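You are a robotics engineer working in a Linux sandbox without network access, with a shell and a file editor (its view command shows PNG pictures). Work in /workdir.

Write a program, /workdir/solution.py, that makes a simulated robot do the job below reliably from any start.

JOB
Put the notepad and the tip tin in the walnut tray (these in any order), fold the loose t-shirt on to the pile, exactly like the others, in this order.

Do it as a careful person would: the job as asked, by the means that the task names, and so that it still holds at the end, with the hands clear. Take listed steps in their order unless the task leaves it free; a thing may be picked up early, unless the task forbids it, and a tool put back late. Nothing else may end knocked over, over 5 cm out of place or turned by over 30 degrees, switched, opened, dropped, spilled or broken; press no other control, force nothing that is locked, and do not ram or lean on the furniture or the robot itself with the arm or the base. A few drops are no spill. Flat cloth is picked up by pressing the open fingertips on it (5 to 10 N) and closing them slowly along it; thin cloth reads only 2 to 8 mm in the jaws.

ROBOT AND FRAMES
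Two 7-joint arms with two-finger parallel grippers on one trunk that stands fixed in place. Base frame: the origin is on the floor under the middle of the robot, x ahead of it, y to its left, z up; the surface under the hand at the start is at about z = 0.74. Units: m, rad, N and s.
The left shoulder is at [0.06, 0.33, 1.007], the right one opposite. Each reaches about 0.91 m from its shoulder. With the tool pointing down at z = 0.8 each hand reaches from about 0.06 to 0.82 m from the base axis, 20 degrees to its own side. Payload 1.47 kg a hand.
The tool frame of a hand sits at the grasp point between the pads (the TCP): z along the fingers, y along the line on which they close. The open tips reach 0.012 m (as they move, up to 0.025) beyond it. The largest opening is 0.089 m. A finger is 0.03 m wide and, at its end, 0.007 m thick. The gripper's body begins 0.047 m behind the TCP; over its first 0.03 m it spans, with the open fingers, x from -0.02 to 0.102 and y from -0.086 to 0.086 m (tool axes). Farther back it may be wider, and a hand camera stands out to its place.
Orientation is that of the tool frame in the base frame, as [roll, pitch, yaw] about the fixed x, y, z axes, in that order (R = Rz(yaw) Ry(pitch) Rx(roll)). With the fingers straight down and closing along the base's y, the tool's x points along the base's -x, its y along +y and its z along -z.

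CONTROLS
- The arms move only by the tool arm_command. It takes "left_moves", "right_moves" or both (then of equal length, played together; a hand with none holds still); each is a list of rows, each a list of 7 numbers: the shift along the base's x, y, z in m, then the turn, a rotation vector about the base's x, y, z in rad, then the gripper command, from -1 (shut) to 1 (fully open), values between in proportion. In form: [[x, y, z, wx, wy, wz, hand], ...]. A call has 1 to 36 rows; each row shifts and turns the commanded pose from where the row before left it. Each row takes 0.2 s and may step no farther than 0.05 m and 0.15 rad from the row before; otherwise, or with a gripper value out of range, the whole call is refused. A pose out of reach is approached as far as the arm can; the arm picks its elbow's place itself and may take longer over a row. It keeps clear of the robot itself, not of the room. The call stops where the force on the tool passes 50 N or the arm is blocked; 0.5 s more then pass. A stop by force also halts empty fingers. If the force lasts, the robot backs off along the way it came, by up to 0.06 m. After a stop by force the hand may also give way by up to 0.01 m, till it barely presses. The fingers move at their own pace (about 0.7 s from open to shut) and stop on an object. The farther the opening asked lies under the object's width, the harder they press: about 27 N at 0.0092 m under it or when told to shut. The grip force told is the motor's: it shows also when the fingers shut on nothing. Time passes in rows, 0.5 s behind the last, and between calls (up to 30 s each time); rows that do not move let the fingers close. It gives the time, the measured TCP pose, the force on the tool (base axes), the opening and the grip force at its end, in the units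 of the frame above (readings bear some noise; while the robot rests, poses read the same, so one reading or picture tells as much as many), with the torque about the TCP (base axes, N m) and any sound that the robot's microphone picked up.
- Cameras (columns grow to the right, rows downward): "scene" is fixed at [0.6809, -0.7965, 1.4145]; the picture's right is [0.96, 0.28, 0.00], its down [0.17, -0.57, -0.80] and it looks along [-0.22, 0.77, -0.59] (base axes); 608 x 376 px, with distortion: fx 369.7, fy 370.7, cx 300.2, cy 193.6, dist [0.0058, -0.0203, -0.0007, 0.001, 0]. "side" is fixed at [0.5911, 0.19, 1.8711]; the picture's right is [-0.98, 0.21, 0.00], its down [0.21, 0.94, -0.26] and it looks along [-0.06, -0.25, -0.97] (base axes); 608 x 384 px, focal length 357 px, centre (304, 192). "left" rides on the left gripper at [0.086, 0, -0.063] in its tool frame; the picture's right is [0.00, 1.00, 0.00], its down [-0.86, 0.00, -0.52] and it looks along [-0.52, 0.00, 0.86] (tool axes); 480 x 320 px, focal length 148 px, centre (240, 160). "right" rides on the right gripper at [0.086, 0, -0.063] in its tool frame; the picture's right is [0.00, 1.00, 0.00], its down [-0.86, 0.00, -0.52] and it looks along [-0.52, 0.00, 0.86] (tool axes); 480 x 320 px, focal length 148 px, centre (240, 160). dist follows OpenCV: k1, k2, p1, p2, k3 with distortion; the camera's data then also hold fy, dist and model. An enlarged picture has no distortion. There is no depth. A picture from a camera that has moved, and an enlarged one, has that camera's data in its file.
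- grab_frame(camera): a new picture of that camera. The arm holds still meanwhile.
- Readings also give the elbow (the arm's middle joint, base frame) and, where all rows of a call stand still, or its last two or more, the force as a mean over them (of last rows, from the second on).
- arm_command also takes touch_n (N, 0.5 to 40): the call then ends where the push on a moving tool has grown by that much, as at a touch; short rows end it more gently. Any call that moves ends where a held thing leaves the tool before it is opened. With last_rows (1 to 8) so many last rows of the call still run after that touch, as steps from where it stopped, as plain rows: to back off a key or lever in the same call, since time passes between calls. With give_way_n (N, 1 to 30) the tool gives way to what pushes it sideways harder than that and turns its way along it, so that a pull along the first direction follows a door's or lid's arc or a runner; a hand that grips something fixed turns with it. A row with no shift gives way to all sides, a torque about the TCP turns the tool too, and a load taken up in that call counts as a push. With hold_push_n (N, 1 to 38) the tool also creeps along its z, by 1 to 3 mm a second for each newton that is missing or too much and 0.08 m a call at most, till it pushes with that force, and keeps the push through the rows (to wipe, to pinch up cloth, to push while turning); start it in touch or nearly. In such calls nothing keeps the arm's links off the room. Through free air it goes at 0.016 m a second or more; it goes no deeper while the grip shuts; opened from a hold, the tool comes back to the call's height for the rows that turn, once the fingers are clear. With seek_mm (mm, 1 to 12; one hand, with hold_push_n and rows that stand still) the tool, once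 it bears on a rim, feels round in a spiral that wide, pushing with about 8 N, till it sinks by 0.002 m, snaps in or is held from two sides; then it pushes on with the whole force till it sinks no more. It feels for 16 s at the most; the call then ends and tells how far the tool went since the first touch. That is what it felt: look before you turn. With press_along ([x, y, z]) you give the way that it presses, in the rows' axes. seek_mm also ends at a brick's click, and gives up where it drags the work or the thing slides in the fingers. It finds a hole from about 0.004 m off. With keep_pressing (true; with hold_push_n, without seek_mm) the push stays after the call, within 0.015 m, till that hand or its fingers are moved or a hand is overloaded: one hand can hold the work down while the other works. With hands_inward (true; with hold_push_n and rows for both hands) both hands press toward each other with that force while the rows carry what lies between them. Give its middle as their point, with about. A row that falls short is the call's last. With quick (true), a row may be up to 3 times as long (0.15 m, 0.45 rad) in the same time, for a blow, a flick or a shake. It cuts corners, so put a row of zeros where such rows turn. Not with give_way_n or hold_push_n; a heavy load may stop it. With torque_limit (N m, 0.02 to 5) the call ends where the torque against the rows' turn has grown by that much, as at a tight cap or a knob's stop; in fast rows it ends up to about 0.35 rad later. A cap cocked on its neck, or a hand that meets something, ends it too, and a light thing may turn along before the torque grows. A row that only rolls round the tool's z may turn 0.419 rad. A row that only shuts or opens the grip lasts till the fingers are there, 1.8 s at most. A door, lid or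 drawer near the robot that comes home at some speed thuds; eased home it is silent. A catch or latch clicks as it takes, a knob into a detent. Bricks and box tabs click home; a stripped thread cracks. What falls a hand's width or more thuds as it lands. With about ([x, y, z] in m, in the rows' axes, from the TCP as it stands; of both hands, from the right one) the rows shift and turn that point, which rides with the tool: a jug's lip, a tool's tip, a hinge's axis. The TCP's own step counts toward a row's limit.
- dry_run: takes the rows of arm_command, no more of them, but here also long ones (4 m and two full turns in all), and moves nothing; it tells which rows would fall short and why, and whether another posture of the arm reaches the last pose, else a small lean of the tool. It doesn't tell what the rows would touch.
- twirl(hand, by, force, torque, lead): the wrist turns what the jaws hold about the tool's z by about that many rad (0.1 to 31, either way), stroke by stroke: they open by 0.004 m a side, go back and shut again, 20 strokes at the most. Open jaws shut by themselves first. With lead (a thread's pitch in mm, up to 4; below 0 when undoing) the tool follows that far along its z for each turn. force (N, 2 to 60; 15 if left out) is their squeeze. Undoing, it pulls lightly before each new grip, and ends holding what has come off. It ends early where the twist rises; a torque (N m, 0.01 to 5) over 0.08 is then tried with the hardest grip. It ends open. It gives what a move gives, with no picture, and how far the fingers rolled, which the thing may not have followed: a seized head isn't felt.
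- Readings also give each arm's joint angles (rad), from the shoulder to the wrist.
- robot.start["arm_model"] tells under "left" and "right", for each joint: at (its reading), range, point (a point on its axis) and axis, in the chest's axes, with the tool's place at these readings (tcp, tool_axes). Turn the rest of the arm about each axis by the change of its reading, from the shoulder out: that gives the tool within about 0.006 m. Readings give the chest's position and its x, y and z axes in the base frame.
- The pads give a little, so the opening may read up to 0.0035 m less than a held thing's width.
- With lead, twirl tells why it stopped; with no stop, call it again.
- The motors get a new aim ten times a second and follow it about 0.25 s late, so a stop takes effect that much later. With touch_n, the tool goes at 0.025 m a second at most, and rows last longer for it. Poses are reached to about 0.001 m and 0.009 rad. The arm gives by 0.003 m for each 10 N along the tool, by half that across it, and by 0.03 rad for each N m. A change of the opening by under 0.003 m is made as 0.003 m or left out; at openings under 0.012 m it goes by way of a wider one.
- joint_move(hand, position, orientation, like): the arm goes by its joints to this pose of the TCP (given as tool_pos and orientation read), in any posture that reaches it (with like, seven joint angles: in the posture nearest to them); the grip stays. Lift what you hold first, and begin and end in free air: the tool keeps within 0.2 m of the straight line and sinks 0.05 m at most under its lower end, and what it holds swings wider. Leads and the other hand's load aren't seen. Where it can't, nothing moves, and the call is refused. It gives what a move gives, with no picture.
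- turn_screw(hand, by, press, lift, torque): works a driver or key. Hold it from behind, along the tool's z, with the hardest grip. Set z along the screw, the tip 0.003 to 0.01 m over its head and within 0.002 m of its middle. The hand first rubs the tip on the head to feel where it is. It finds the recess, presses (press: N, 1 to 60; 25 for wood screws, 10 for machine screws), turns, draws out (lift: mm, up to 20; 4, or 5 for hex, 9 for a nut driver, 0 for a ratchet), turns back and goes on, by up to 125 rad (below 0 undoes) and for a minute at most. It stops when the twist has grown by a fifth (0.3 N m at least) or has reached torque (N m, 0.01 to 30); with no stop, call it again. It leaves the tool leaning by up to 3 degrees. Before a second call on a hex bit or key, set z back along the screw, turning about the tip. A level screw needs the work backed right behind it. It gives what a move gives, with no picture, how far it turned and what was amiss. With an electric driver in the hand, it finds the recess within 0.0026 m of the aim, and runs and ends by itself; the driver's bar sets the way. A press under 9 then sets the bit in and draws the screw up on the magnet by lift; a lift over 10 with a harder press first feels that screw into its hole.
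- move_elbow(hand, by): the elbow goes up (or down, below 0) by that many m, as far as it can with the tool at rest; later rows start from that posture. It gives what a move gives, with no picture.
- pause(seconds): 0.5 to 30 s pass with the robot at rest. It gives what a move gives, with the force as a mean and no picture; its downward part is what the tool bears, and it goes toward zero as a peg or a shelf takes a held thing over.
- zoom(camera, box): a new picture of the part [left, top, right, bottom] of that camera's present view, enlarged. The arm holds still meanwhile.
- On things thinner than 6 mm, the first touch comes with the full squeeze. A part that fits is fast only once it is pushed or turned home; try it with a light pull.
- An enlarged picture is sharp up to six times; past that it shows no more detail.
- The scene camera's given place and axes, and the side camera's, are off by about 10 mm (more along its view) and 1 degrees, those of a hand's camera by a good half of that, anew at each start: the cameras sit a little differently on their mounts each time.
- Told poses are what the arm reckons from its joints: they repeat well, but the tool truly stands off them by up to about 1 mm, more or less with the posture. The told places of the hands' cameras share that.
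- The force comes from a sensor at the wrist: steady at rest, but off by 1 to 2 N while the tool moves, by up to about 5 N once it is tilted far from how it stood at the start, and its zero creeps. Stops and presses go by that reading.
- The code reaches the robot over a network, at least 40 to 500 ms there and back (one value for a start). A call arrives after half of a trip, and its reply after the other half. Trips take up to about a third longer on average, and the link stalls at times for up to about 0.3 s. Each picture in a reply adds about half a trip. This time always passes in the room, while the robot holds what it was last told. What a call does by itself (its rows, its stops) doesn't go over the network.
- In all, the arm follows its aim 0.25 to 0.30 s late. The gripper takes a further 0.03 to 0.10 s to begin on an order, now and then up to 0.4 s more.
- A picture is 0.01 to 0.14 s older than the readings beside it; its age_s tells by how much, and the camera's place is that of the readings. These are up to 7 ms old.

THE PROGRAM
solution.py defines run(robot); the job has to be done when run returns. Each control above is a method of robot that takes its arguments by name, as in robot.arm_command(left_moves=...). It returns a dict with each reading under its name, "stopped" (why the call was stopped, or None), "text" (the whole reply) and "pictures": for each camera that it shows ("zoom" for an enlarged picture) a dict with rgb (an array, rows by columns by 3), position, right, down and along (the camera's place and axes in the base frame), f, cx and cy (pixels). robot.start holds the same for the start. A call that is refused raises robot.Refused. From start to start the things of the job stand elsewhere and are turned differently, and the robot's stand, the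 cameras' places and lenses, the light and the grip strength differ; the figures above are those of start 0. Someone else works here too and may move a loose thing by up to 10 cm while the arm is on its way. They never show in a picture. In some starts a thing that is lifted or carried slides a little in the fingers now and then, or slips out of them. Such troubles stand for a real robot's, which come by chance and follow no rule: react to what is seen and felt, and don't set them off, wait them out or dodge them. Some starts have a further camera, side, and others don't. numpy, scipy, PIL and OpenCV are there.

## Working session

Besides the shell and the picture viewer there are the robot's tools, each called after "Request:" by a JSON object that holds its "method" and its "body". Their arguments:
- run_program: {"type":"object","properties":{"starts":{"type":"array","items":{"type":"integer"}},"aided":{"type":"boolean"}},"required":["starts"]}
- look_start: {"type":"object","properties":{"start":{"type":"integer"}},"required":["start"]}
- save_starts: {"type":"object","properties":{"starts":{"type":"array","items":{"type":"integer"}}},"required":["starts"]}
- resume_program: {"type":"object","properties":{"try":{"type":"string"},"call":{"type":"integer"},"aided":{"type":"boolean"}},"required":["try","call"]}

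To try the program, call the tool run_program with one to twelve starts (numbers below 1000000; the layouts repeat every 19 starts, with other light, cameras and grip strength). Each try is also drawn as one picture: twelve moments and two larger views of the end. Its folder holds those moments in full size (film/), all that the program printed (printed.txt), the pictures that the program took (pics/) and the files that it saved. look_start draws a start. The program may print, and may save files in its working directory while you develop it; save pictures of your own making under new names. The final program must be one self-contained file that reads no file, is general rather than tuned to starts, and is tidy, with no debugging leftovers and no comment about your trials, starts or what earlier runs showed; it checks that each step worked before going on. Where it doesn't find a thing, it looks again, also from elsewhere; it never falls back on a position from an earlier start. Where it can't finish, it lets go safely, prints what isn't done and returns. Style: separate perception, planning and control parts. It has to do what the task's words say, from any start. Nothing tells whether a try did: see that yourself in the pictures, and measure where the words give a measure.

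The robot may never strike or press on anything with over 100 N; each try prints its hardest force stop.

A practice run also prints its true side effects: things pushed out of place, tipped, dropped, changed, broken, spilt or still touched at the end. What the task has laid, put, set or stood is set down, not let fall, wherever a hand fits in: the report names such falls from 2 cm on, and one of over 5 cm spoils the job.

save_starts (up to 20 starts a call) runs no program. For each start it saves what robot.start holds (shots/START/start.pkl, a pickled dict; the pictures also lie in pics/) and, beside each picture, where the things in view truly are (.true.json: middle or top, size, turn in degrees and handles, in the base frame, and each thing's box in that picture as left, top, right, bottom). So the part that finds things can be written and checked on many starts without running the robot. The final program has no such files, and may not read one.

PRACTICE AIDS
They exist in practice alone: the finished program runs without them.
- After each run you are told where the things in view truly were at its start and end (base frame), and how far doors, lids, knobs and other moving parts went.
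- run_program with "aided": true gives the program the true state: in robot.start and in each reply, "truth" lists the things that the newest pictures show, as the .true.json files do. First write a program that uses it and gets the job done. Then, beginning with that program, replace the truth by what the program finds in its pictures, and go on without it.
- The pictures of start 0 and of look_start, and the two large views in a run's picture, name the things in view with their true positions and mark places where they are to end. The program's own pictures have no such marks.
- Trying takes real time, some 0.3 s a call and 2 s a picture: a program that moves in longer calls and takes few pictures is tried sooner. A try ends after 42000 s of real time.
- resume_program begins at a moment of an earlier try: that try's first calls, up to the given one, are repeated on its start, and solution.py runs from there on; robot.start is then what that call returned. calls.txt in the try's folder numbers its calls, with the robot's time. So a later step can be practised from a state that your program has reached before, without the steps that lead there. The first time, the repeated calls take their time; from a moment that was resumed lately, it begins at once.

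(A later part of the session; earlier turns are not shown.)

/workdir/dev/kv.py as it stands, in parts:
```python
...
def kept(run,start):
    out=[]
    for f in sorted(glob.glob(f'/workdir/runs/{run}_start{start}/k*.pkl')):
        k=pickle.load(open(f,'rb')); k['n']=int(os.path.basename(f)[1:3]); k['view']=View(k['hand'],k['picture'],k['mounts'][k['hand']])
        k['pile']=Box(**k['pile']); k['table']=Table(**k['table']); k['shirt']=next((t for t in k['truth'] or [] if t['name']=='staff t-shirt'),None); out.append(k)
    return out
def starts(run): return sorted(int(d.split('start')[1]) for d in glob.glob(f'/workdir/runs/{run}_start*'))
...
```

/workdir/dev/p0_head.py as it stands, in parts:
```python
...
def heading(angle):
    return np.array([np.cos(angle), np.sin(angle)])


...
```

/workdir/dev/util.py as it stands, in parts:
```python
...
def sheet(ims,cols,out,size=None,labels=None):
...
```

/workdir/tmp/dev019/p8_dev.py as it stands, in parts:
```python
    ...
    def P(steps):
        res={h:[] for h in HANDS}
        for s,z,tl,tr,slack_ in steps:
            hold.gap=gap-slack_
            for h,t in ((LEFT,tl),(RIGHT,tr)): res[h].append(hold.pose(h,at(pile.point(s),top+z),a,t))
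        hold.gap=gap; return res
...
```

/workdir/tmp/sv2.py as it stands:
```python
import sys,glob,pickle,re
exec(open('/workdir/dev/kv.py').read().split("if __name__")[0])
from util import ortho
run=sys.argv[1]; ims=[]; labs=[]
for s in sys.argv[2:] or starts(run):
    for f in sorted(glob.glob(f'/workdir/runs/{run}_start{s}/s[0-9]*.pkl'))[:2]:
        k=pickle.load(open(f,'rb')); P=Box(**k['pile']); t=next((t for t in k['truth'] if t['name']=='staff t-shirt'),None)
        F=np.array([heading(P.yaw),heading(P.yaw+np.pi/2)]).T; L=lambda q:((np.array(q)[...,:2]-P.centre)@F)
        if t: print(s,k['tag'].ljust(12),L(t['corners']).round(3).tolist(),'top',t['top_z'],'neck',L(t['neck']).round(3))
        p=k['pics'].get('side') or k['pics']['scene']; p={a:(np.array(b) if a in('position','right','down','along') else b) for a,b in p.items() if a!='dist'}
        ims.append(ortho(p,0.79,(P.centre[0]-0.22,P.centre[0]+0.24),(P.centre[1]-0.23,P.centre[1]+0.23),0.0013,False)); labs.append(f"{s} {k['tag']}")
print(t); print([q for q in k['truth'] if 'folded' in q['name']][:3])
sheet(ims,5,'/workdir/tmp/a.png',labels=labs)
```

```bash
cd /workdir; python3 tmp/sv2.py 022 2>&1 | cut -c1-330; for s in 19 20 21 22 24 26 27 29 32 33 35 36; do echo "== $s"; grep -E 'VARIANT|MISHAP|strip |gap ' runs/022_start$s/log.txt | cut -c1-260; done
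```

```text
21 after        [[0.118, 0.127], [-0.171, 0.148], [-0.202, -0.137], [0.1, -0.156]] top 0.83 neck [ 0.126 -0.029]
21 after        [[0.15, 0.131], [-0.181, 0.139], [-0.182, -0.134], [0.125, -0.144]] top 0.819 neck [ 0.138 -0.001]
22 after        [[0.123, -0.13], [0.133, 0.134], [-0.205, 0.143], [-0.178, -0.139]] top 0.825 neck [0.134 0.028]
24 after        [[0.118, -0.144], [0.104, 0.17], [-0.217, 0.127], [-0.185, -0.13]] top 0.821 neck [0.134 0.045]
26 after        [[0.129, -0.152], [0.14, 0.152], [-0.179, 0.145], [-0.172, -0.146]] top 0.821 neck [0.17 0.  ]
26 after        [[0.117, -0.161], [0.148, 0.129], [-0.174, 0.149], [-0.183, -0.136]] top 0.821 neck [0.163 0.016]
27 after        [[0.133, 0.147], [-0.177, 0.144], [-0.207, -0.126], [0.103, -0.163]] top 0.818 neck [ 0.142 -0.02 ]
29 after        [[0.098, -0.169], [0.132, 0.158], [-0.184, 0.145], [-0.202, -0.142]] top 0.82 neck [ 0.145 -0.018]
29 after        [[0.122, -0.152], [0.134, 0.142], [-0.184, 0.14], [-0.187, -0.14]] top 0.818 neck [0.163 0.015]
32 after        [[0.134, -0.14], [0.141, 0.153], [-0.192, 0.121], [-0.185, -0.123]] top 0.817 neck [ 0.151 -0.006]
33 after        [[0.136, -0.15], [0.147, 0.154], [-0.179, 0.143], [-0.177, -0.14]] top 0.821 neck [0.156 0.006]
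35 after        [[0.108, -0.159], [0.15, 0.123], [-0.179, 0.147], [-0.195, -0.151]] top 0.816 neck [ 0.143 -0.027]
35 after        [[0.134, -0.144], [0.139, 0.161], [-0.18, 0.136], [-0.182, -0.126]] top 0.819 neck [0.162 0.01 ]
{'name': 'staff t-shirt', 'centre': [0.444, -0.283, 0.791], 'corners': [[0.611, -0.421, 0.791], [0.596, -0.117, 0.804], [0.279, -0.163, 0.8], [0.295, -0.425, 0.812]], 'top_z': 0.819, 'own_corners': [[0.577, -0.191, 0.789], [0.605, -0.395, 0.781], [0.514, -0.279, 0.785], [0.544, -0.28, 0.794]], 'lies_open': 0.3, 'neck': [0.629, -
[{'name': 'folded red t-shirt', 'centre': [0.462, -0.286, 0.769], 'size': [0.286, 0.372, 0.02], 'yaw': -86.0, 'tilt': 0, 'foot_top_z': [0.76, 0.779]}, {'name': 'folded red t-shirt', 'centre': [0.467, -0.29, 0.749], 'size': [0.286, 0.372, 0.02], 'yaw': -88.0, 'tilt': 0, 'foot_top_z': [0.736, 0.762]}, {'name': 'folded red t-shirt'
== 19
    VARIANT 0 0.26 0.15 0.1
    MISHAP it does not lie flat
    MISHAP it does not lie flat
== 20
    VARIANT 1 0.26 0.15 0
    MISHAP it does not lie flat
    MISHAP it does not lie flat
== 21
    strip Box(centre=([0.514, 0.563]), size=(0.68, 0.286), yaw=1.6569) 0.6909 [[0.148 0.147 0.144 0.142 0.141 0.142 0.145 0.148] [0.148 0.147 0.145 0.142 0.141 0.14  0.145 0.148]]
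    gap 0.1644 out [ 0.193 -0.006  0.39 ] [ 0.592 -0.802  0.08 ] [ 0.541  0.327 -0.775]
    VARIANT None 0.26 0.15 0.1
    MISHAP forced redo
    strip Box(centre=([0.522, 0.56 ]), size=(0.68, 0.286), yaw=1.6411) 0.6904 [[0.143 0.144 0.144 0.144 0.141 0.139 0.143 0.142] [0.147 0.145 0.144 0.142 0.14  0.139 0.143 0.152]]
    gap 0.1521 out [ 0.181 -0.006  0.39 ] [ 0.597 -0.802  0.018] [ 0.461  0.329 -0.824]
    VARIANT None 0.26 0.15 0.1
== 22
    VARIANT 3 0.26 0.15 0.1
    strip Box(centre=([0.538, 0.601]), size=(0.68, 0.286), yaw=1.6209) 0.6861 [[0.148 0.14  0.14  0.138 0.138 0.138 0.138 0.144] [0.144 0.142 0.14  0.14  0.138 0.136 0.14  0.146]]
    gap 0.1556 out [0.192 0.021 0.39 ] [ 0.951 -0.286  0.119] [ 0.632  0.415 -0.654]
    VARIANT 3 0.25 0.15 0
    MISHAP forced redo
    MISHAP the first tuck spoilt it
== 24
    VARIANT 5 0.25 0.15 0
    MISHAP the first tuck spoilt it
    MISHAP it does not lie flat
    strip Box(centre=([0.475, 0.59 ]), size=(0.68, 0.286), yaw=1.6044) 0.6921 [[0.142 0.139 0.135 0.134 0.135 0.136 0.136 0.139] [0.135 0.136 0.138 0.137 0.134 0.134 0.137 0.138]]
    gap 0.1480 out [ 0.205 -0.     0.39 ] [ 0.841 -0.    -0.54 ] [ 0.     0.247 -0.969]
    VARIANT 5 0.26 0.15 0.2
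    MISHAP forced redo
== 26
    VARIANT 7 0.27 0.15 0.1
    strip Box(centre=([0.509, 0.635]), size=(0.68, 0.286), yaw=1.5950) 0.6833 [[0.146 0.144 0.14  0.139 0.139 0.143 0.147 0.153] [0.141 0.143 0.142 0.142 0.14  0.142 0.148 0.152]]
    gap 0.1571 out [0.205 0.01  0.39 ] [ 0.89  -0.058 -0.451] [ 0.34   0.406 -0.848]
    VARIANT 7 0.26 0.15 0.1
    MISHAP forced redo
    strip Box(centre=([0.494, 0.651]), size=(0.68, 0.286), yaw=1.6156) 0.6848 [[0.148 0.145 0.143 0.141 0.14  0.142 0.145 0.151] [0.145 0.144 0.142 0.141 0.141 0.141 0.146 0.146]]
    gap 0.1530 out [0.205 0.01  0.39 ] [ 0.89  -0.058 -0.451] [ 0.319  0.495 -0.808]
    VARIANT 7 0.26 0.15 0.1
== 27
    MISHAP the second tuck spoilt it
    strip Box(centre=([0.511, 0.677]), size=(0.68, 0.286), yaw=1.6049) 0.6878 [[0.142 0.142 0.143 0.144 0.144 0.141 0.14  0.145] [0.144 0.143 0.142 0.141 0.141 0.138 0.143 0.149]]
    gap 0.1561 out [ 0.205 -0.002  0.39 ] [ 0.97  -0.208  0.126] [ 0.594  0.549 -0.588]
    VARIANT None 0.26 0.15 0.1
    MISHAP forced redo
== 29
    VARIANT 10 0.27 0.15 0
    strip Box(centre=([0.456, 0.534]), size=(0.68, 0.286), yaw=1.6486) 0.6904 [[0.145 0.145 0.146 0.146 0.144 0.142 0.147 0.147] [0.151 0.148 0.146 0.144 0.144 0.144 0.147 0.151]]
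    gap 0.1561 out [0.205 0.001 0.39 ] [ 0.981 -0.094 -0.169] [ 0.285  0.249 -0.926]
    VARIANT 10 0.25 0.15 0.1
    MISHAP forced redo
    strip Box(centre=([0.466, 0.526]), size=(0.68, 0.286), yaw=1.6041) 0.6843 [[0.131 0.13  0.13  0.133 0.134 0.13  0.131 0.13 ] [0.136 0.133 0.131 0.128 0.127 0.129 0.138 0.145]]
    gap 0.1684 out [0.205 0.001 0.39 ] [ 0.959 -0.094 -0.266] [ 0.276  0.345 -0.897]
    VARIANT 10 0.25 0.15 0.1
== 32
    VARIANT 13 0.25 0.15 0.1
    strip Box(centre=([0.463, 0.552]), size=(0.68, 0.286), yaw=1.6059) 0.6823 [[0.134 0.137 0.132 0.13  0.129 0.128 0.129 0.13 ] [0.141 0.138 0.132 0.127 0.126 0.127 0.132 0.144]]
    gap 0.1544 out [0.205 0.012 0.39 ] [ 0.778 -0.152 -0.609] [ 0.073  0.348 -0.935]
    VARIANT 13 0.27 0.15 0.1
    MISHAP forced redo
    MISHAP late
== 33
    VARIANT 14 0.26 0.15 0.1
    strip Box(centre=([0.414, 0.844]), size=(0.68, 0.286), yaw=1.6565) 0.6802 [[0.146 0.137 0.14  0.14  0.137 0.136 0.139 0.142] [0.142 0.141 0.141 0.14  0.137 0.138 0.141 0.146]]
    gap 0.1558 out [0.205 0.006 0.39 ] [ 0.48  -0.087 -0.873] [ 0.374  0.488 -0.789]
    VARIANT 14 0.26 0.15 0
    MISHAP forced redo
    MISHAP late
== 35
    VARIANT 16 0.27 0.15 0.2
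    strip Box(centre=([0.457, 0.565]), size=(0.68, 0.286), yaw=1.6368) 0.6826 [[0.152 0.145 0.144 0.143 0.143 0.144 0.143 0.149] [0.148 0.147 0.144 0.144 0.145 0.142 0.146 0.151]]
    gap 0.1643 out [0.205 0.014 0.39 ] [ 0.885 -0.139 -0.445] [ 0.236  0.452 -0.86 ]
    VARIANT 16 0.25 0.15 0
    MISHAP forced redo
    strip Box(centre=([0.467, 0.576]), size=(0.68, 0.286), yaw=1.6058) 0.6873 [[0.142 0.137 0.136 0.134 0.133 0.134 0.137 0.142] [0.139 0.138 0.136 0.135 0.134 0.133 0.138 0.144]]
    gap 0.1550 out [0.205 0.014 0.39 ] [ 0.932 -0.037 -0.361] [ 0.269  0.266 -0.926]
    VARIANT 16 0.25 0.15 0
== 36
    VARIANT 17 0.26 0.15 0.1
    MISHAP it does not open out
```

View /workdir/tmp/a.png

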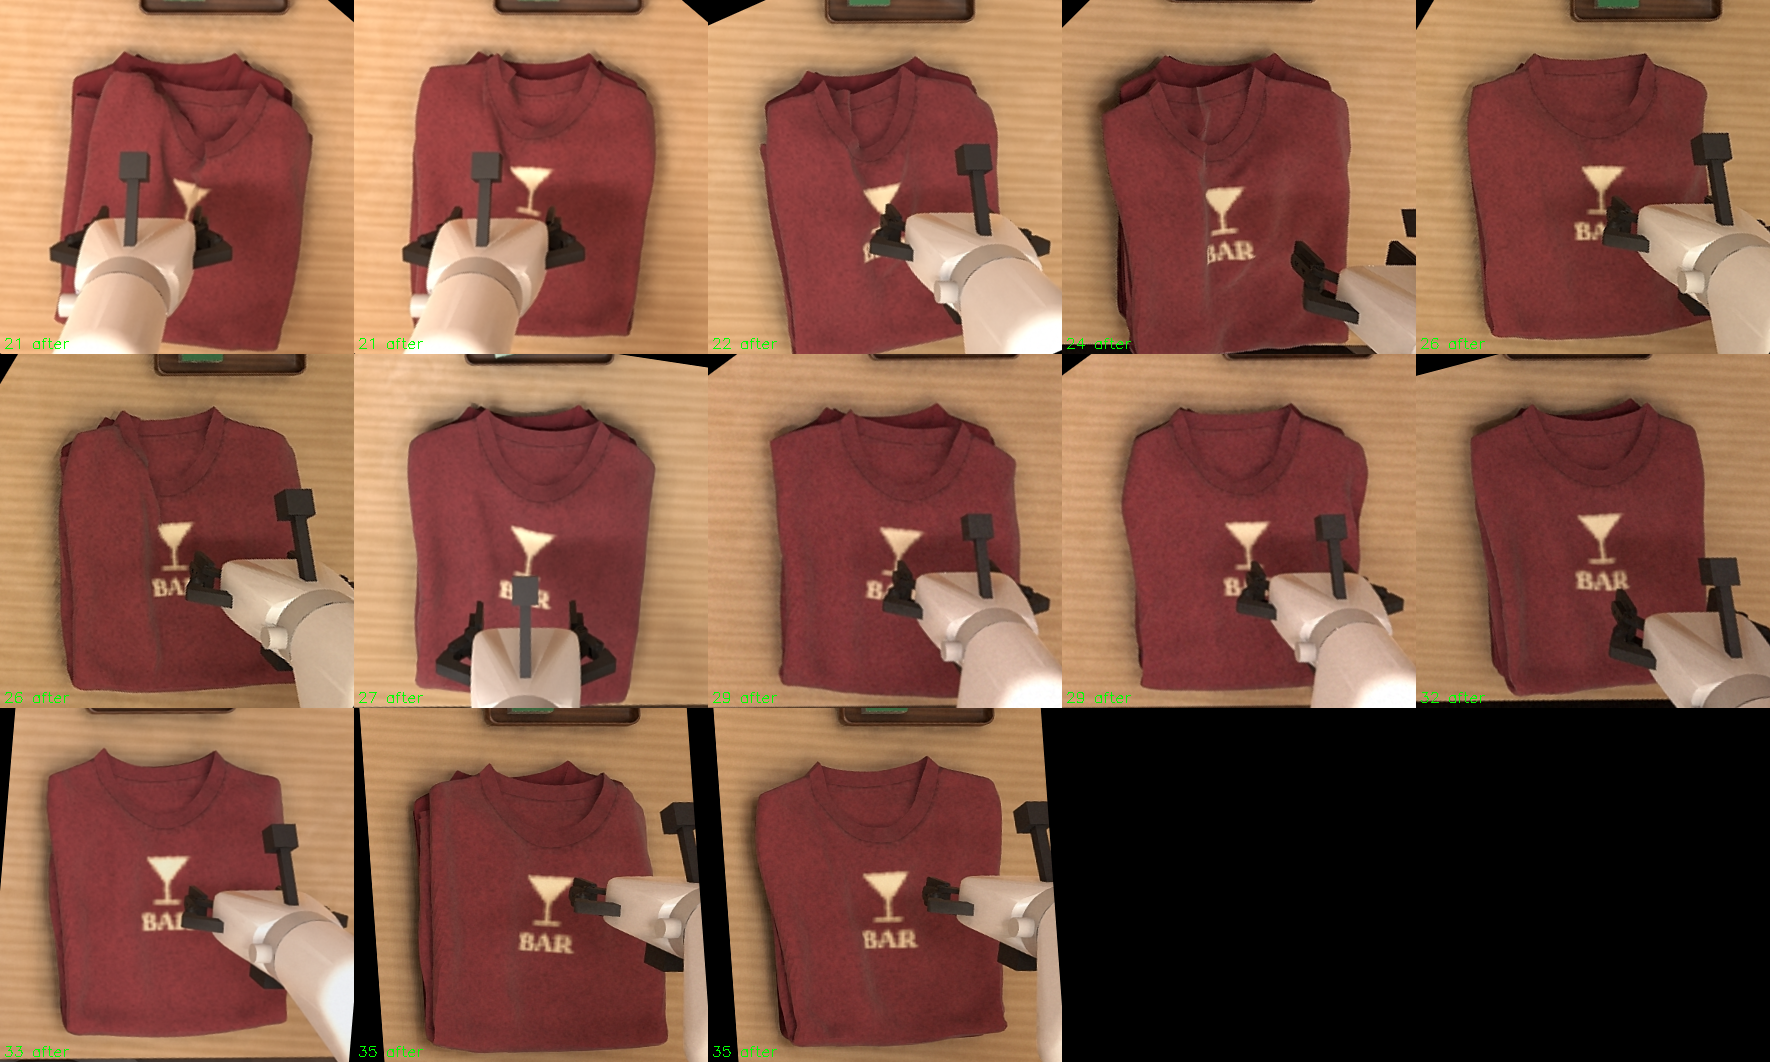

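```bash
cd /workdir; python3 dev/kv.py 022 see,diag 19 20; for s in 19 20; do echo == $s; grep -E 'KEEP|shirt \[|hold side|side 0|left at|MISHAP|diagonal' runs/022_start$s/log.txt | sed -E 's/(KEEP [0-9]+ [a-z0-9]+ call [0-9]+).*/\1/; s/Stance//g; s/  +/ /g' | cut -c1-220; done
```

```text
== 19
 KEEP 1 before call 70
 KEEP 2 see call 74
 KEEP 3 line call 85
 diagonal 0.7422 -0.06 0.72 0.72
 KEEP 4 diag call 97
 diagonal 0.7339 -0.06 0.72 0.72
 KEEP 5 diag call 109
 diagonal 0.7490 -0.06 0.72 0.72
 KEEP 6 diag call 121
 left at [0.31 0.574] shoulder 1.0 logo 0.4764
 side 0.5657 towards True
 KEEP 7 see call 135
 shirt [ 0.538 -0.006] [[-0.972 -0.237] [-0.249 0.94 ]] logo 1.0952 flat False collar 0.25 far shoulder 1.00 far side 0.98 hem 0.93
 hold side {'left': (xy=([0.252, 0.593]), yaw=1.6311, lean=0.0), 'right': (xy=([0.35 , 0.057]), yaw=1.6311, lean=0.0)} corner off 0.0395
 side 0.5666 towards True
 KEEP 8 see call 149
 shirt [ 0.5 -0.002] [[-0.988 -0.158] [-0.166 0.955]] logo 1.0729 flat False collar 0.27 far shoulder 1.00 far side 1.00 hem 0.95
 hold side {'left': (xy=([0.278, 0.634]), yaw=1.5903, lean=0.0), 'right': (xy=([0.333, 0.052]), yaw=1.5903, lean=0.0)} corner off 0.0094
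 side 0.6008 towards True
 KEEP 9 see call 163
 shirt [0.467 0.014] [[-0.993 -0.117] [-0.122 0.971]] logo 1.06 flat False collar 0.41 far shoulder 1.00 far side 1.00 hem 0.95
 hold side {'left': (xy=([0.269, 0.65 ]), yaw=1.5512, lean=0.0), 'right': (xy=([0.292, 0.087]), yaw=1.5512, lean=0.0)} corner off 0.0060
 side 0.5820 towards True
 KEEP 10 see call 177
 shirt [0.476 0.001] [[-0.992 -0.117] [-0.135 0.979]] logo 1.1105 flat False collar 0.48 far shoulder 1.00 far side 1.00 hem 1.00
 MISHAP it does not lie flat
 KEEP 11 see call 181
 hold side {'left': (xy=([0.268, 0.639]), yaw=1.5784, lean=0.0), 'right': (xy=([0.303, 0.067]), yaw=1.5784, lean=0.0)} corner off 0.0075
 side 0.5896 towards True
 KEEP 12 see call 195
 shirt [0.474 0.006] [[-0.995 -0.101] [-0.141 0.984]] logo 1.0847 flat False collar 0.50 far shoulder 1.00 far side 1.00 hem 1.00
 MISHAP it does not lie flat
== 20
 KEEP 1 before call 70
 KEEP 2 see call 74
 KEEP 3 line call 85
 diagonal 0.7446 -0.1400 0.7479 0.7479
 KEEP 4 diag call 97
 diagonal 0.7894 -0.1400 0.7479 0.7479
 KEEP 5 diag call 109
 left at [0.29 0.638] shoulder 1.0 logo 0.3235
 side 0.5996 towards True
 KEEP 6 see call 123
 shirt [ 0.521 -0.11 ] [[-0.999 -0.04 ] [-0.041 0.995]] logo 0.4623 flat False collar 1.00 far shoulder 1.00 far side 0.00 hem 0.00
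 hold side {'left': (xy=([0.303, 0.522]), yaw=1.5660, lean=0.0), 'right': (xy=([ 0.333, -0.049]), yaw=1.5660, lean=0.0)} corner off 0.0159
 side 0.5898 towards True
 KEEP 7 see call 137
 shirt [ 0.525 -0.107] [[-0.999 -0.055] [-0.054 0.998]] logo 0.4882 flat False collar 1.00 far shoulder 1.00 far side 0.00 hem 0.00
 hold side {'left': (xy=([0.318, 0.54 ]), yaw=1.5562, lean=0.0), 'right': (xy=([ 0.337, -0.052]), yaw=1.5562, lean=0.0)} corner off 0.0093
 side 0.6132 towards True
 KEEP 8 see call 151
 shirt [ 0.516 -0.111] [[-1. -0.036] [-0.036 0.998]] logo 0.4988 flat False collar 1.00 far shoulder 1.00 far side 0.00 hem 0.00
 hold side {'left': (xy=([0.316, 0.537]), yaw=1.5308, lean=0.0), 'right': (xy=([ 0.33 , -0.053]), yaw=1.5308, lean=0.0)} corner off 0.0026
 side 0.6053 towards True
 KEEP 9 see call 165
 shirt [ 0.517 -0.11 ] [[-1. -0.034] [-0.03 0.996]] logo 0.5599 flat False collar 1.00 far shoulder 1.00 far side 0.00 hem 0.00
 MISHAP it does not lie flat
 KEEP 10 see call 169
 hold side {'left': (xy=([0.32 , 0.535]), yaw=1.5268, lean=0.0), 'right': (xy=([ 0.332, -0.051]), yaw=1.5268, lean=0.0)} corner off 0.0051
 side 0.5994 towards True
 KEEP 11 see call 183
 shirt [ 0.516 -0.11 ] [[-1.001 -0.032] [-0.034 0.993]] logo 0.7082 flat False collar 1.00 far shoulder 1.00 far side 0.00 hem 0.00
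 hold side {'left': (xy=([0.307, 0.531]), yaw=1.5399, lean=0.0), 'right': (xy=([ 0.329, -0.026]), yaw=1.5399, lean=0.0)} corner off 0.0089
 side 0.5772 towards True
 KEEP 12 see call 197
 shirt [ 0.528 -0.13 ] [[-0.999 -0.068] [-0.07 0.991]] logo 0.7411 flat False collar 1.00 far shoulder 1.00 far side 0.00 hem 0.00
 hold side {'left': (xy=([0.31 , 0.505]), yaw=1.5588, lean=0.0), 'right': (xy=([ 0.34 , -0.078]), yaw=1.5588, lean=0.0)} corner off 0.0062
 side 0.6041 towards True
 KEEP 13 see call 211
 shirt [ 0.516 -0.106] [[-1. -0.048] [-0.045 0.992]] logo 0.8505 flat False collar 1.00 far shoulder 1.00 far side 0.00 hem 0.00
 hold side {'left': (xy=([0.305, 0.527]), yaw=1.5363, lean=0.0), 'right': (xy=([ 0.329, -0.051]), yaw=1.5363, lean=0.0)} corner off 0.0133
 side 0.5950 towards True
 KEEP 14 see call 225
 shirt [ 0.52 -0.104] [[-0.999 -0.064] [-0.06 0.992]] logo 0.8823 flat False collar 1.00 far shoulder 1.00 far side 0.00 hem 0.00
 MISHAP it does not lie flat
```

View /workdir/tmp/a.png

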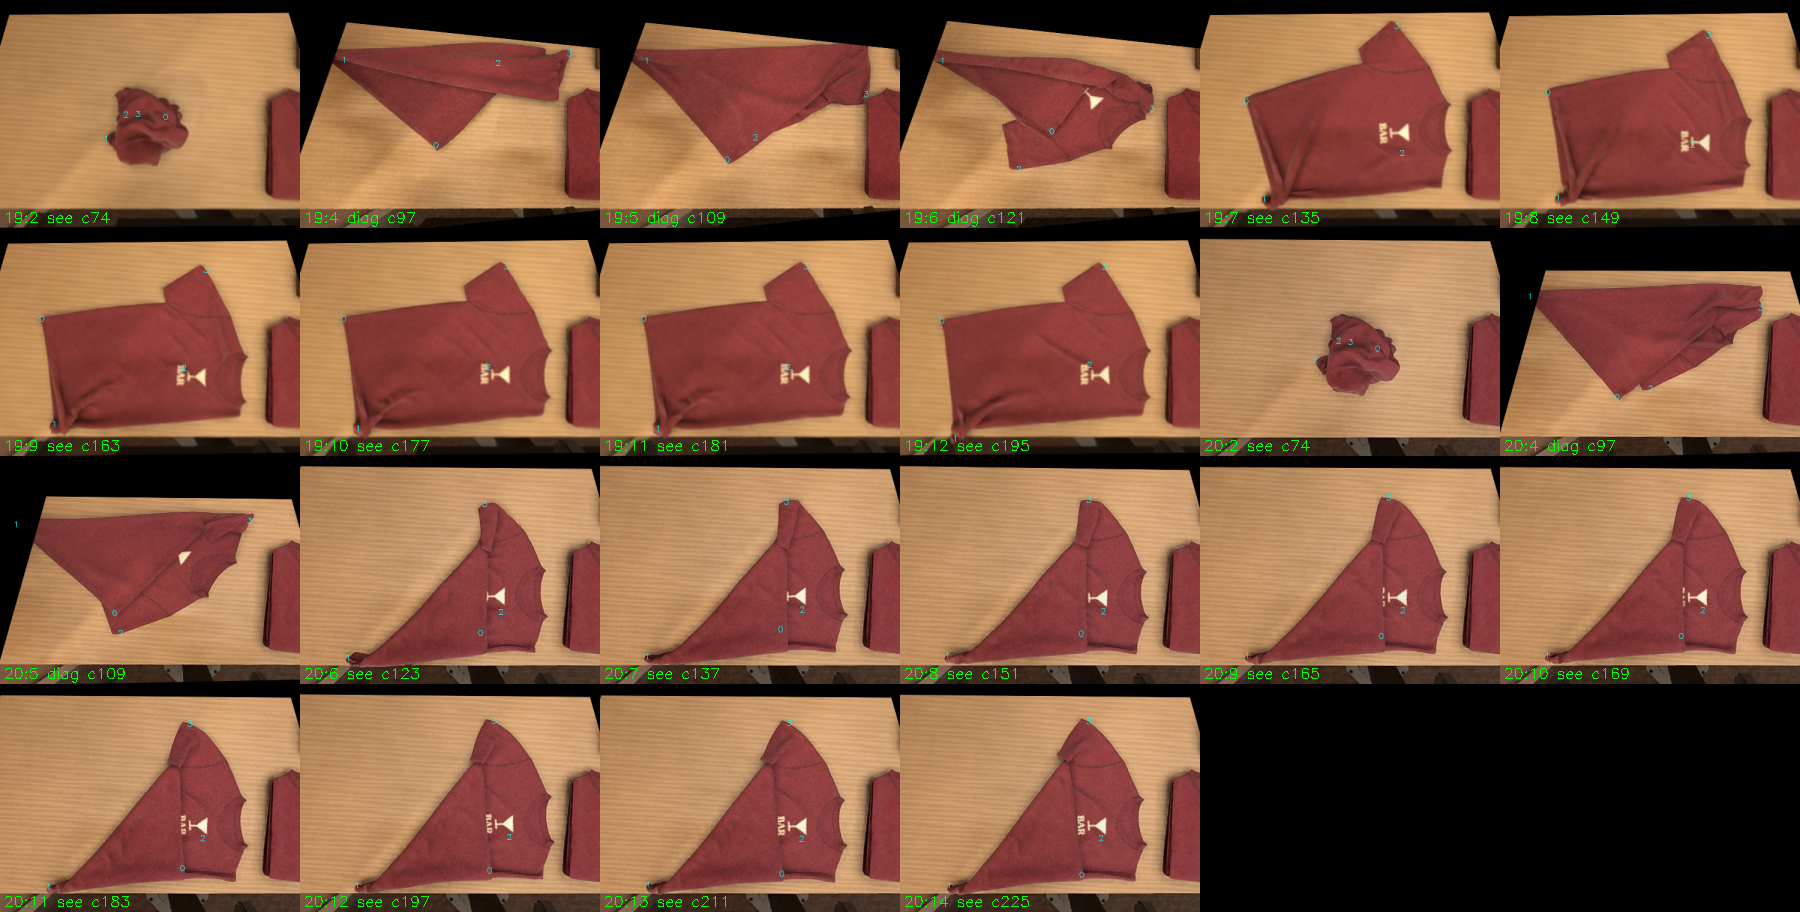

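```bash
cd /workdir; C=8 python3 dev/kv.py 022 see,diag 21 22 24 26 27; for s in 21 22 24 26 27; do echo == $s; grep -E 'KEEP|shirt \[|side 0|left at|MISHAP' runs/022_start$s/log.txt | grep -v -E 'before|after' | sed -E 's/KEEP ([0-9]+ [a-z0-9]+) call ([0-9]+).*/\1/; s/shirt \[[^]]*\] \[\[.*\]\]//; s/far shoulder [0-9.]+//; s/  +/ /g' | tr '\n' ';' | cut -c1-2200; echo; done
```

```text
== 21
 2 see; 3 line; 4 diag; left at [0.246 0.623] shoulder 1.0 logo 0.9941; side 0.5796 towards True; 5 see; logo 1.0388 flat True collar 1.00 far side 1.00 hem 1.00; 6 see; logo 0.9905 flat True collar 1.00 far side 1.00 hem 1.00; 7 see; MISHAP forced redo; 11 see; 12 see; 13 line; 14 diag; left at [0.249 0.64 ] shoulder 1.0 logo 0.9505; side 0.5974 towards True; 15 see; logo 1.0047 flat True collar 1.00 far side 1.00 hem 1.00; 16 see; logo 1.04 flat True collar 1.00 far side 1.00 hem 1.00; 17 see;

== 22
 2 see; 3 line; 4 diag; left at [0.261 0.605] shoulder 1.0 logo 0.9470; side 0.5783 towards True; 5 see; logo 1.0670 flat True collar 1.00 far side 1.00 hem 1.00; 6 see; logo 1.0776 flat True collar 1.00 far side 1.00 hem 0.85; 7 see; MISHAP forced redo; 11 see; 12 see; 13 line; 14 diag; left at [0.231 0.636] shoulder 1.0 logo 0.9470; side 0.6095 towards True; 15 see; logo 0.9329 flat True collar 0.55 far side 1.00 hem 1.00; 16 see; logo 0.9376 flat False collar 0.45 far side 1.00 hem 1.00; MISHAP the first tuck spoilt it;

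== 24
 2 see; 3 line; 4 diag; 5 diag; left at [0.297 0.601] shoulder 1.0 logo 0.4776; side 0.5607 towards True; 6 see; logo 0.9823 flat False collar 0.32 far side 1.00 hem 0.97; side 0.6075 towards True; 7 see; logo 0.9847 flat True collar 0.61 far side 1.00 hem 0.95; 8 see; logo 0.9752 flat False collar 0.70 far side 1.00 hem 0.50; MISHAP the first tuck spoilt it; 9 see; side 0.6193 towards True; 10 see; logo 0.9905 flat False collar 0.57 far side 0.85 hem 1.00; MISHAP it does not lie flat; 11 see; 12 see; 13 line; 14 diag; left at [0.236 0.663] shoulder 1.0 logo 0.98; side 0.6078 towards True; 15 see; logo 1.0129 flat True collar 0.84 far side 1.00 hem 1.00; 16 see; logo 1.0094 flat True collar 0.68 far side 1.00 hem 1.00; 17 see; MISHAP forced redo;

== 26
 2 see; 3 line; 4 diag; left at [0.26 0.618] shoulder 1.0 logo 1.0388; side 0.5799 towards True; 5 see; logo 1.0411 flat True collar 1.00 far side 0.95 hem 1.00; 6 see; logo 1.0058 flat True collar 1.00 far side 1.00 hem 0.95; 7 see; MISHAP forced redo; 11 see; 12 see; 13 line; 14 diag; 15 diag; left at [0.259 0.656] shoulder 1.0 logo 0.9835; side 0.6164 towards True; 16 see; logo 1.0247 flat True collar 0.93 far side 0.92 hem 1.00; 17 see; logo 1.0317 flat True collar 0.95 far side 0.83 hem 1.00; 18 see;

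== 27
 2 see; 3 line; 4 diag; left at [0.264 0.609] shoulder 1.0 logo 0.9035; side 0.5722 towards True; 5 see; logo 0.9482 flat True collar 1.00 far side 0.98 hem 1.00; 6 see; logo 0.9164 flat True collar 0.98 far side 0.98 hem 0.97; 7 see; MISHAP the second tuck spoilt it; 8 see; 9 see; 10 line; 11 diag; left at [0.234 0.639] shoulder 1.0 logo 0.8941; side 0.6023 towards True; 12 see; logo 0.9164 flat True collar 1.00 far side 1.00 hem 1.00; 13 see; logo 0.9705 flat True collar 1.00 far side 1.00 hem 0.97; 14 see; MISHAP forced redo;
```

View /workdir/tmp/a.png

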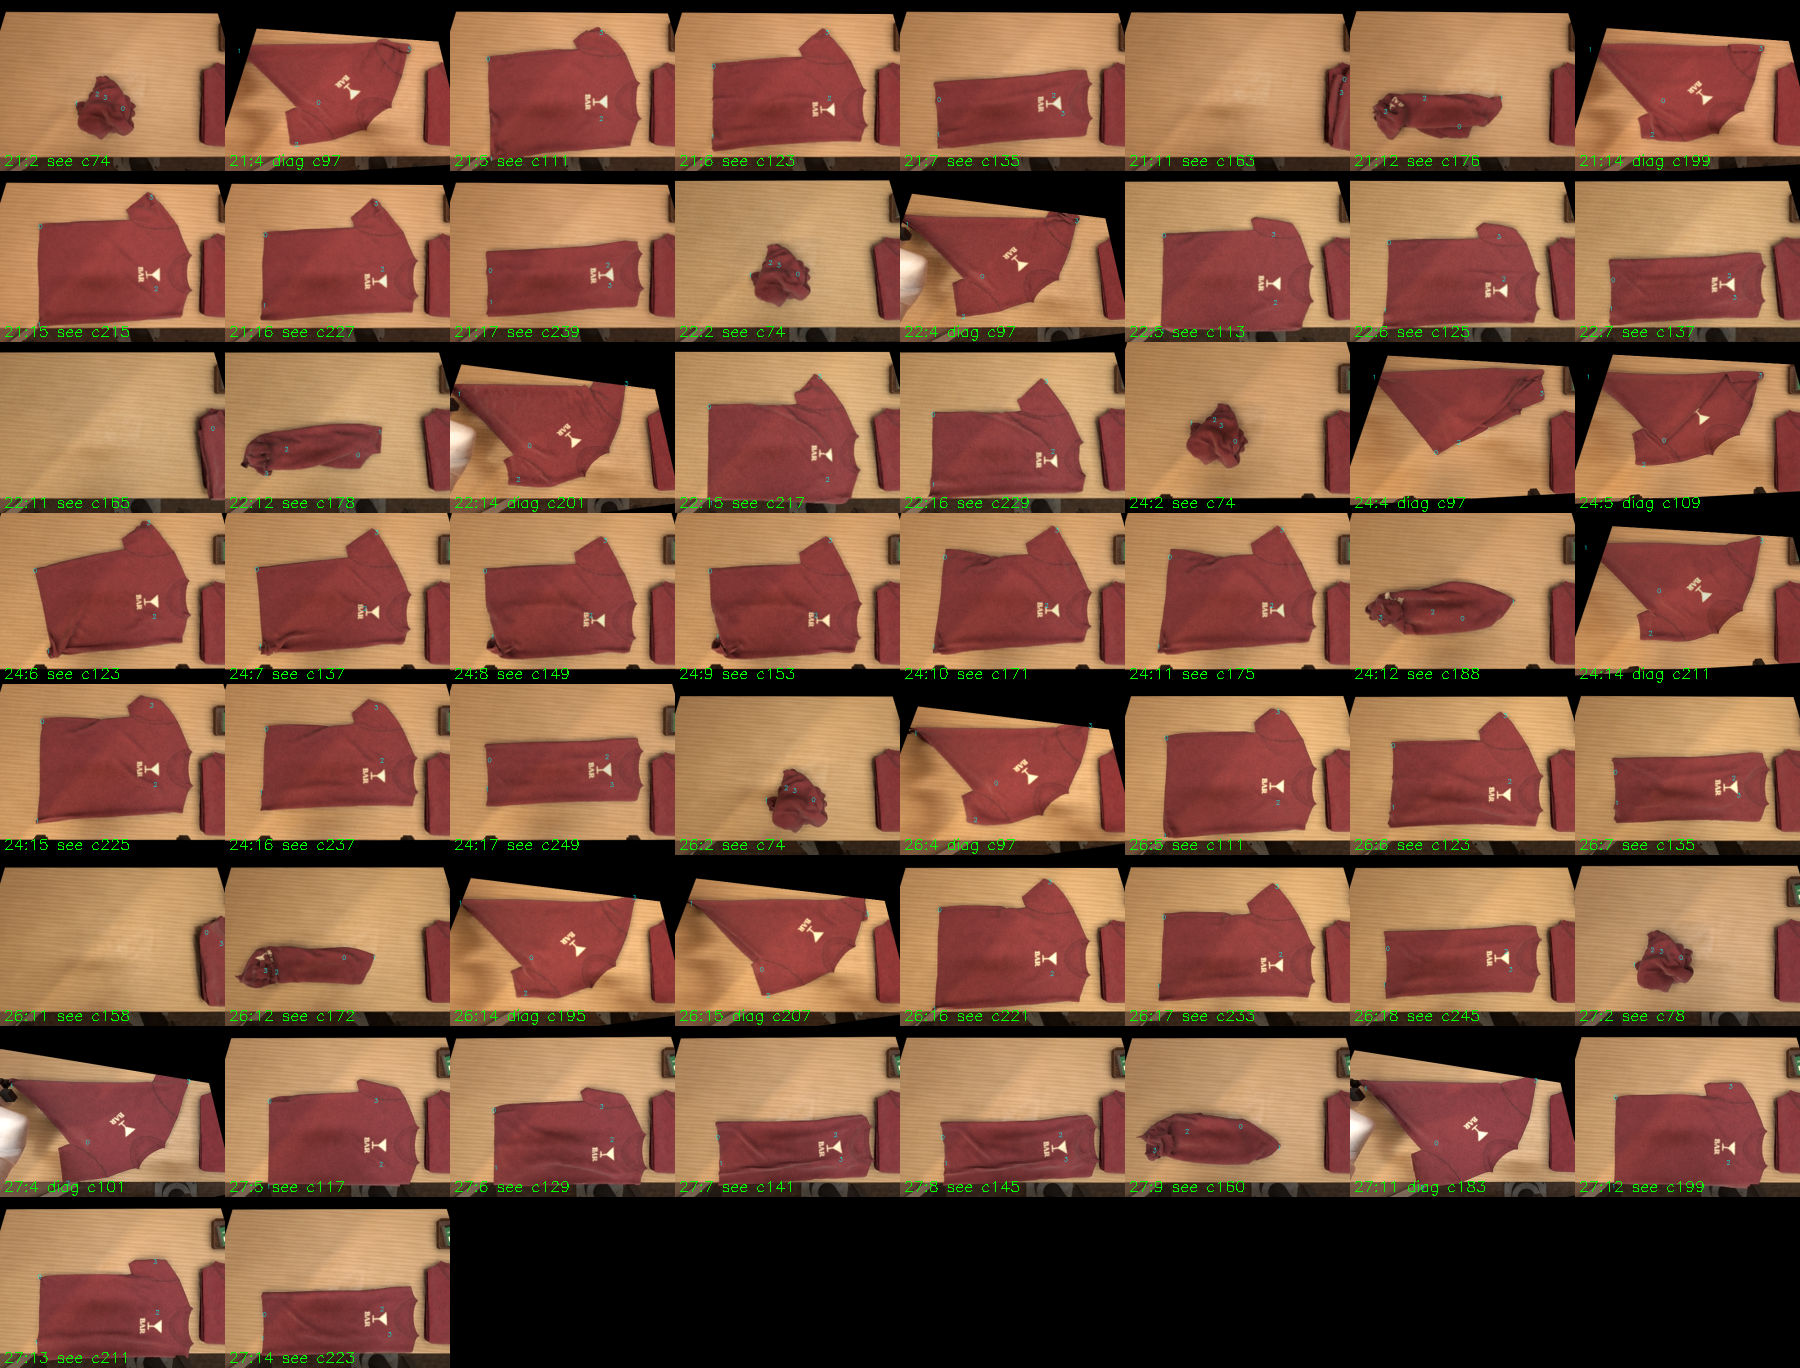

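```bash
cd /workdir; C=8 python3 dev/kv.py 022 see,diag 29 32 33 35 36; for s in 29 32 33 35 36; do echo == $s; grep -E 'KEEP|shirt \[|side 0|left at|MISHAP|shift' runs/022_start$s/log.txt | grep -v -E 'before|after' | sed -E 's/KEEP ([0-9]+ [a-z0-9]+) call ([0-9]+).*/\1/; s/shirt \[[^]]*\] \[\[.*\]\]//; s/far shoulder [0-9.]+//; s/  +/ /g' | tr '\n' ';' | cut -c1-2200; echo; done
```

```text
== 29
 2 see; 3 line; 4 diag; left at [0.259 0.63 ] shoulder 1.0 logo 0.9117; side 0.5848 towards True; 5 see; logo 0.9952 flat True collar 1.00 far side 1.00 hem 1.00; 6 see; logo 1.0035 flat True collar 1.00 far side 1.00 hem 1.00; 7 see; shift 0.0; MISHAP forced redo; 11 see; 12 see; 13 line; 14 diag; left at [0.235 0.656] shoulder 1.0 logo 0.9423; side 0.6052 towards True; 15 see; logo 1.0023 flat True collar 1.00 far side 1.00 hem 1.00; 16 see; logo 1.04 flat True collar 0.80 far side 1.00 hem 1.00; 17 see; shift 0.0;

== 32
 2 see; 3 line; 4 diag; left at [0.253 0.648] shoulder 1.0 logo 0.9694; side 0.5989 towards True; 5 see; logo 0.9129 flat True collar 1.00 far side 1.00 hem 1.00; 6 see; logo 0.9494 flat True collar 1.00 far side 1.00 hem 0.82; 7 see; shift 0.0; MISHAP forced redo; 11 see; 12 see; 13 line; 14 diag; 15 diag; 16 diag; 17 see; 18 see; 19 line; 20 diag; 21 diag; 22 diag; MISHAP late;

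== 33
 2 see; 3 line; 4 diag; left at [0.248 0.59 ] shoulder 1.0 logo 0.9152; side 0.5626 towards True; 5 see; logo 0.8941 flat True collar 0.98 far side 1.00 hem 1.00; 6 see; logo 0.7999 flat True collar 0.95 far side 1.00 hem 0.93; 7 see; shift 0.12; 8 see; MISHAP forced redo; 12 see; 13 see; 14 line; 15 diag; 16 see; 17 see; 18 line; 19 diag; MISHAP late;

== 35
 2 see; 3 line; 4 diag; left at [0.254 0.622] shoulder 1.0 logo 0.9482; side 0.5744 towards True; 5 see; logo 1.0235 flat True collar 1.00 far side 1.00 hem 1.00; 6 see; logo 1.0223 flat True collar 1.00 far side 1.00 hem 0.93; 7 see; shift 0.0; MISHAP forced redo; 11 see; 12 see; 13 line; 14 diag; left at [0.239 0.662] shoulder 1.0 logo 0.9400; side 0.6151 towards True; 15 see; logo 1.0329 flat True collar 0.98 far side 1.00 hem 1.00; 16 see; logo 1.0411 flat True collar 1.00 far side 1.00 hem 0.95; 17 see; shift 0.0;

== 36
 2 see; 3 line; 4 diag; 5 see; 6 see; 7 line; 8 diag; 9 see; 10 line; 11 diag; 12 see; 13 see; 14 line; 15 diag; MISHAP it does not open out;
```

View /workdir/tmp/a.png

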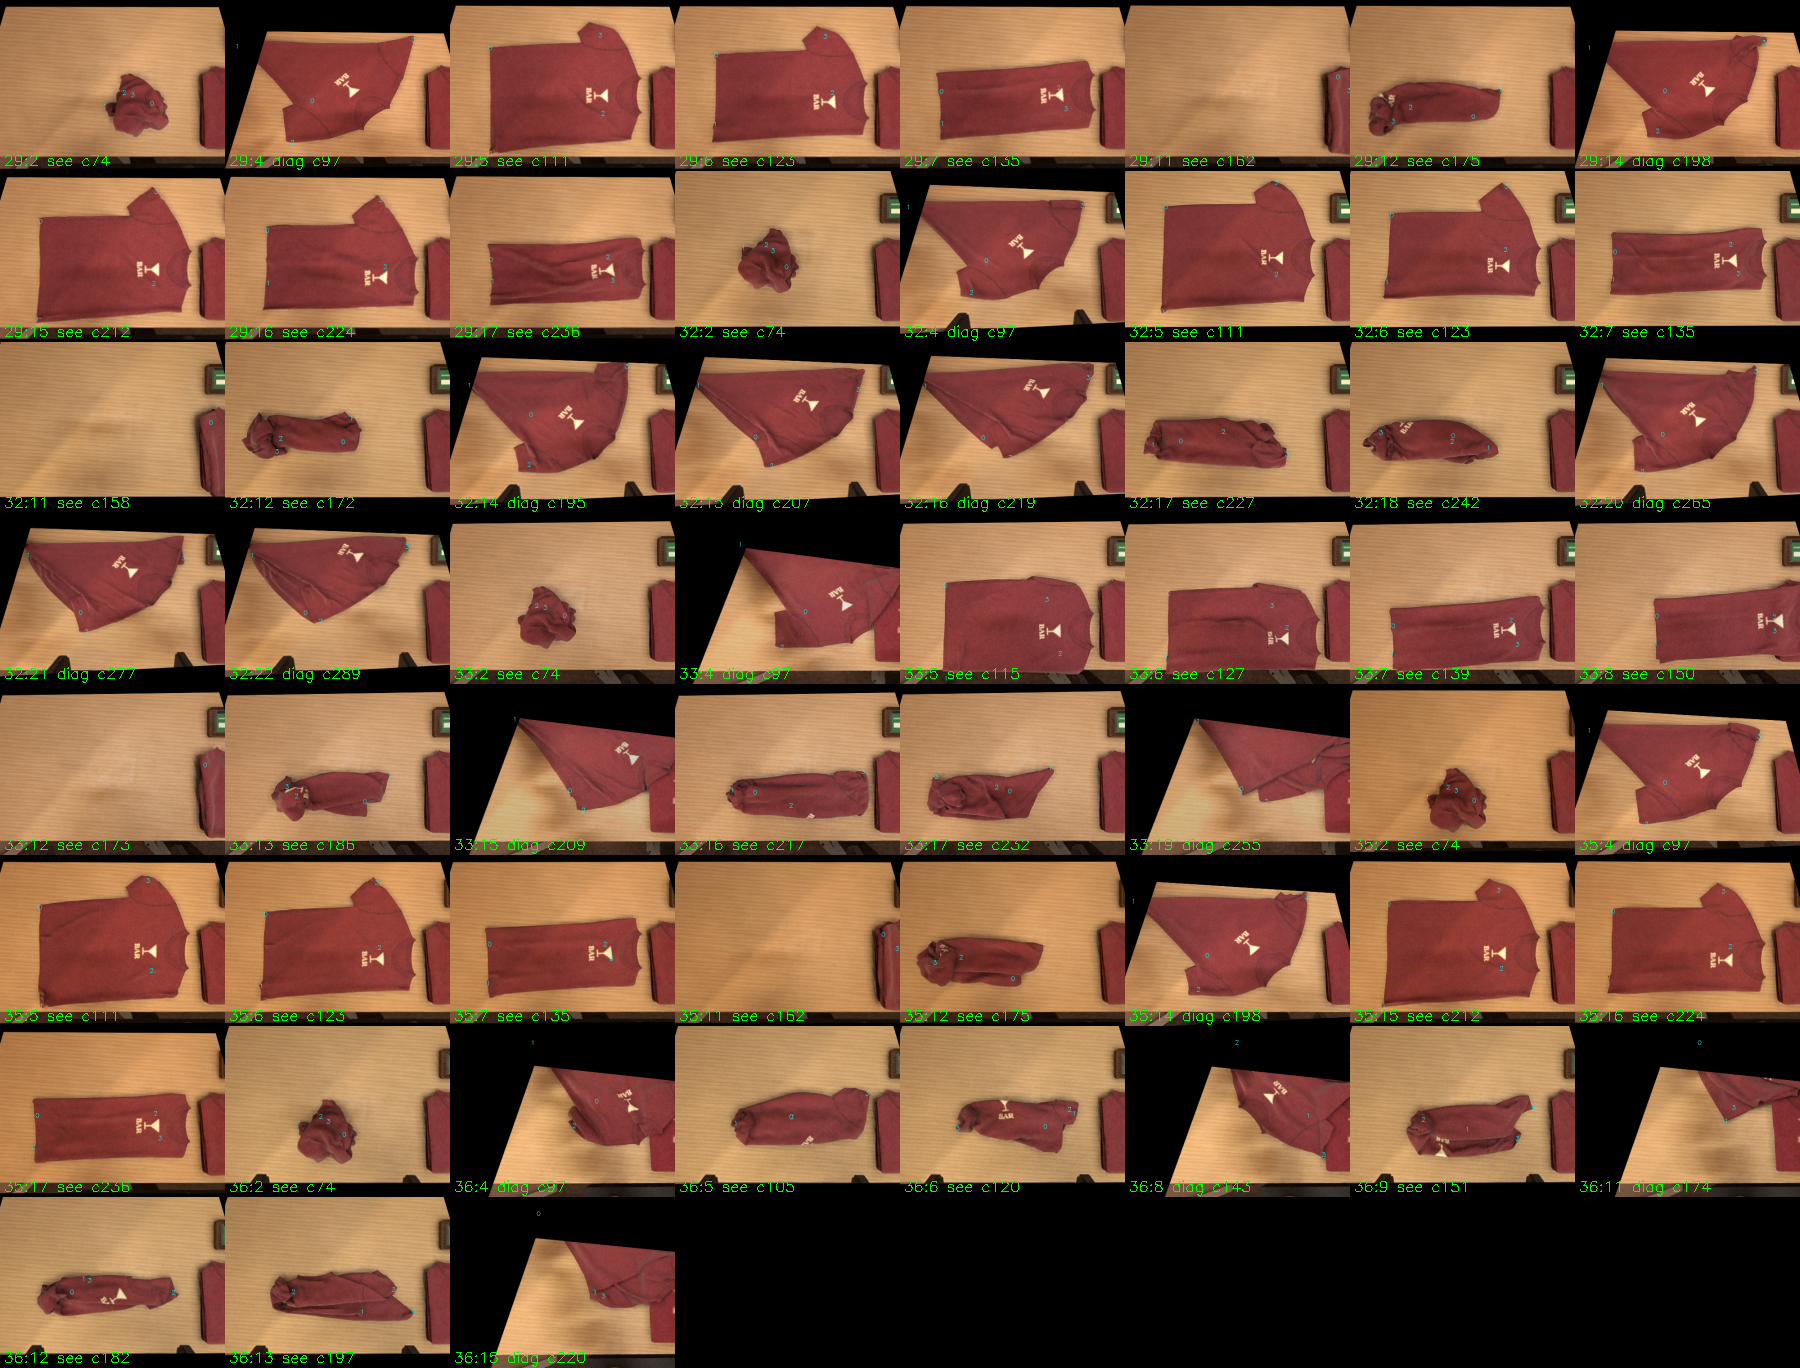

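```bash
cd /workdir; cat > tmp/af2.py <<'EOF'
import sys
exec(open('/workdir/dev/kv.py').read().split("if __name__")[0])
run=sys.argv[1]; tag=sys.argv[2]; ims=[]; labs=[]
def fine(view,pile,z,cell=0.001,half=0.22):
    a=np.arange(half,-half,-cell); P=pile.centre+a[:,None,None]*heading(pile.yaw)+a[None,:,None]*heading(pile.yaw+np.pi/2)
    q=(np.dstack([P,np.full(P.shape[:2],z)])-view.position)@view.matrix.T; uv=(q[...,:2]/q[...,2:]).astype(np.float32)
    return cv2.remap(np.asarray(view.picture['rgb'],np.float32),uv[...,0],uv[...,1],cv2.INTER_LINEAR)
if __name__=='__main__':
  for s in sys.argv[3:] or starts(run):
    for k in kept(run,s):
        if k['tag']==tag:
            im=fine(k['view'],k['pile'],0.775 if tag=='before' else 0.795)
            im=np.clip(im*170/np.median(im[150:300,150:300,0]),0,255).astype(np.uint8)[:,:,::-1].copy()
            cv2.rectangle(im,(220-143,220-186),(220+143,220+186),(255,255,0),1)
            ims.append(im); labs.append(f"{s}:{k['n']}")
  print(np.shape(k['picture']['rgb']),k['picture']['f'])
  sheet(ims,int(os.environ.get('C',5)),'/workdir/tmp/a.png',labels=labs,size=(380,380))
EOF
python3 tmp/af2.py 022 after
```

```text
(320, 480, 3) 236.5
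```

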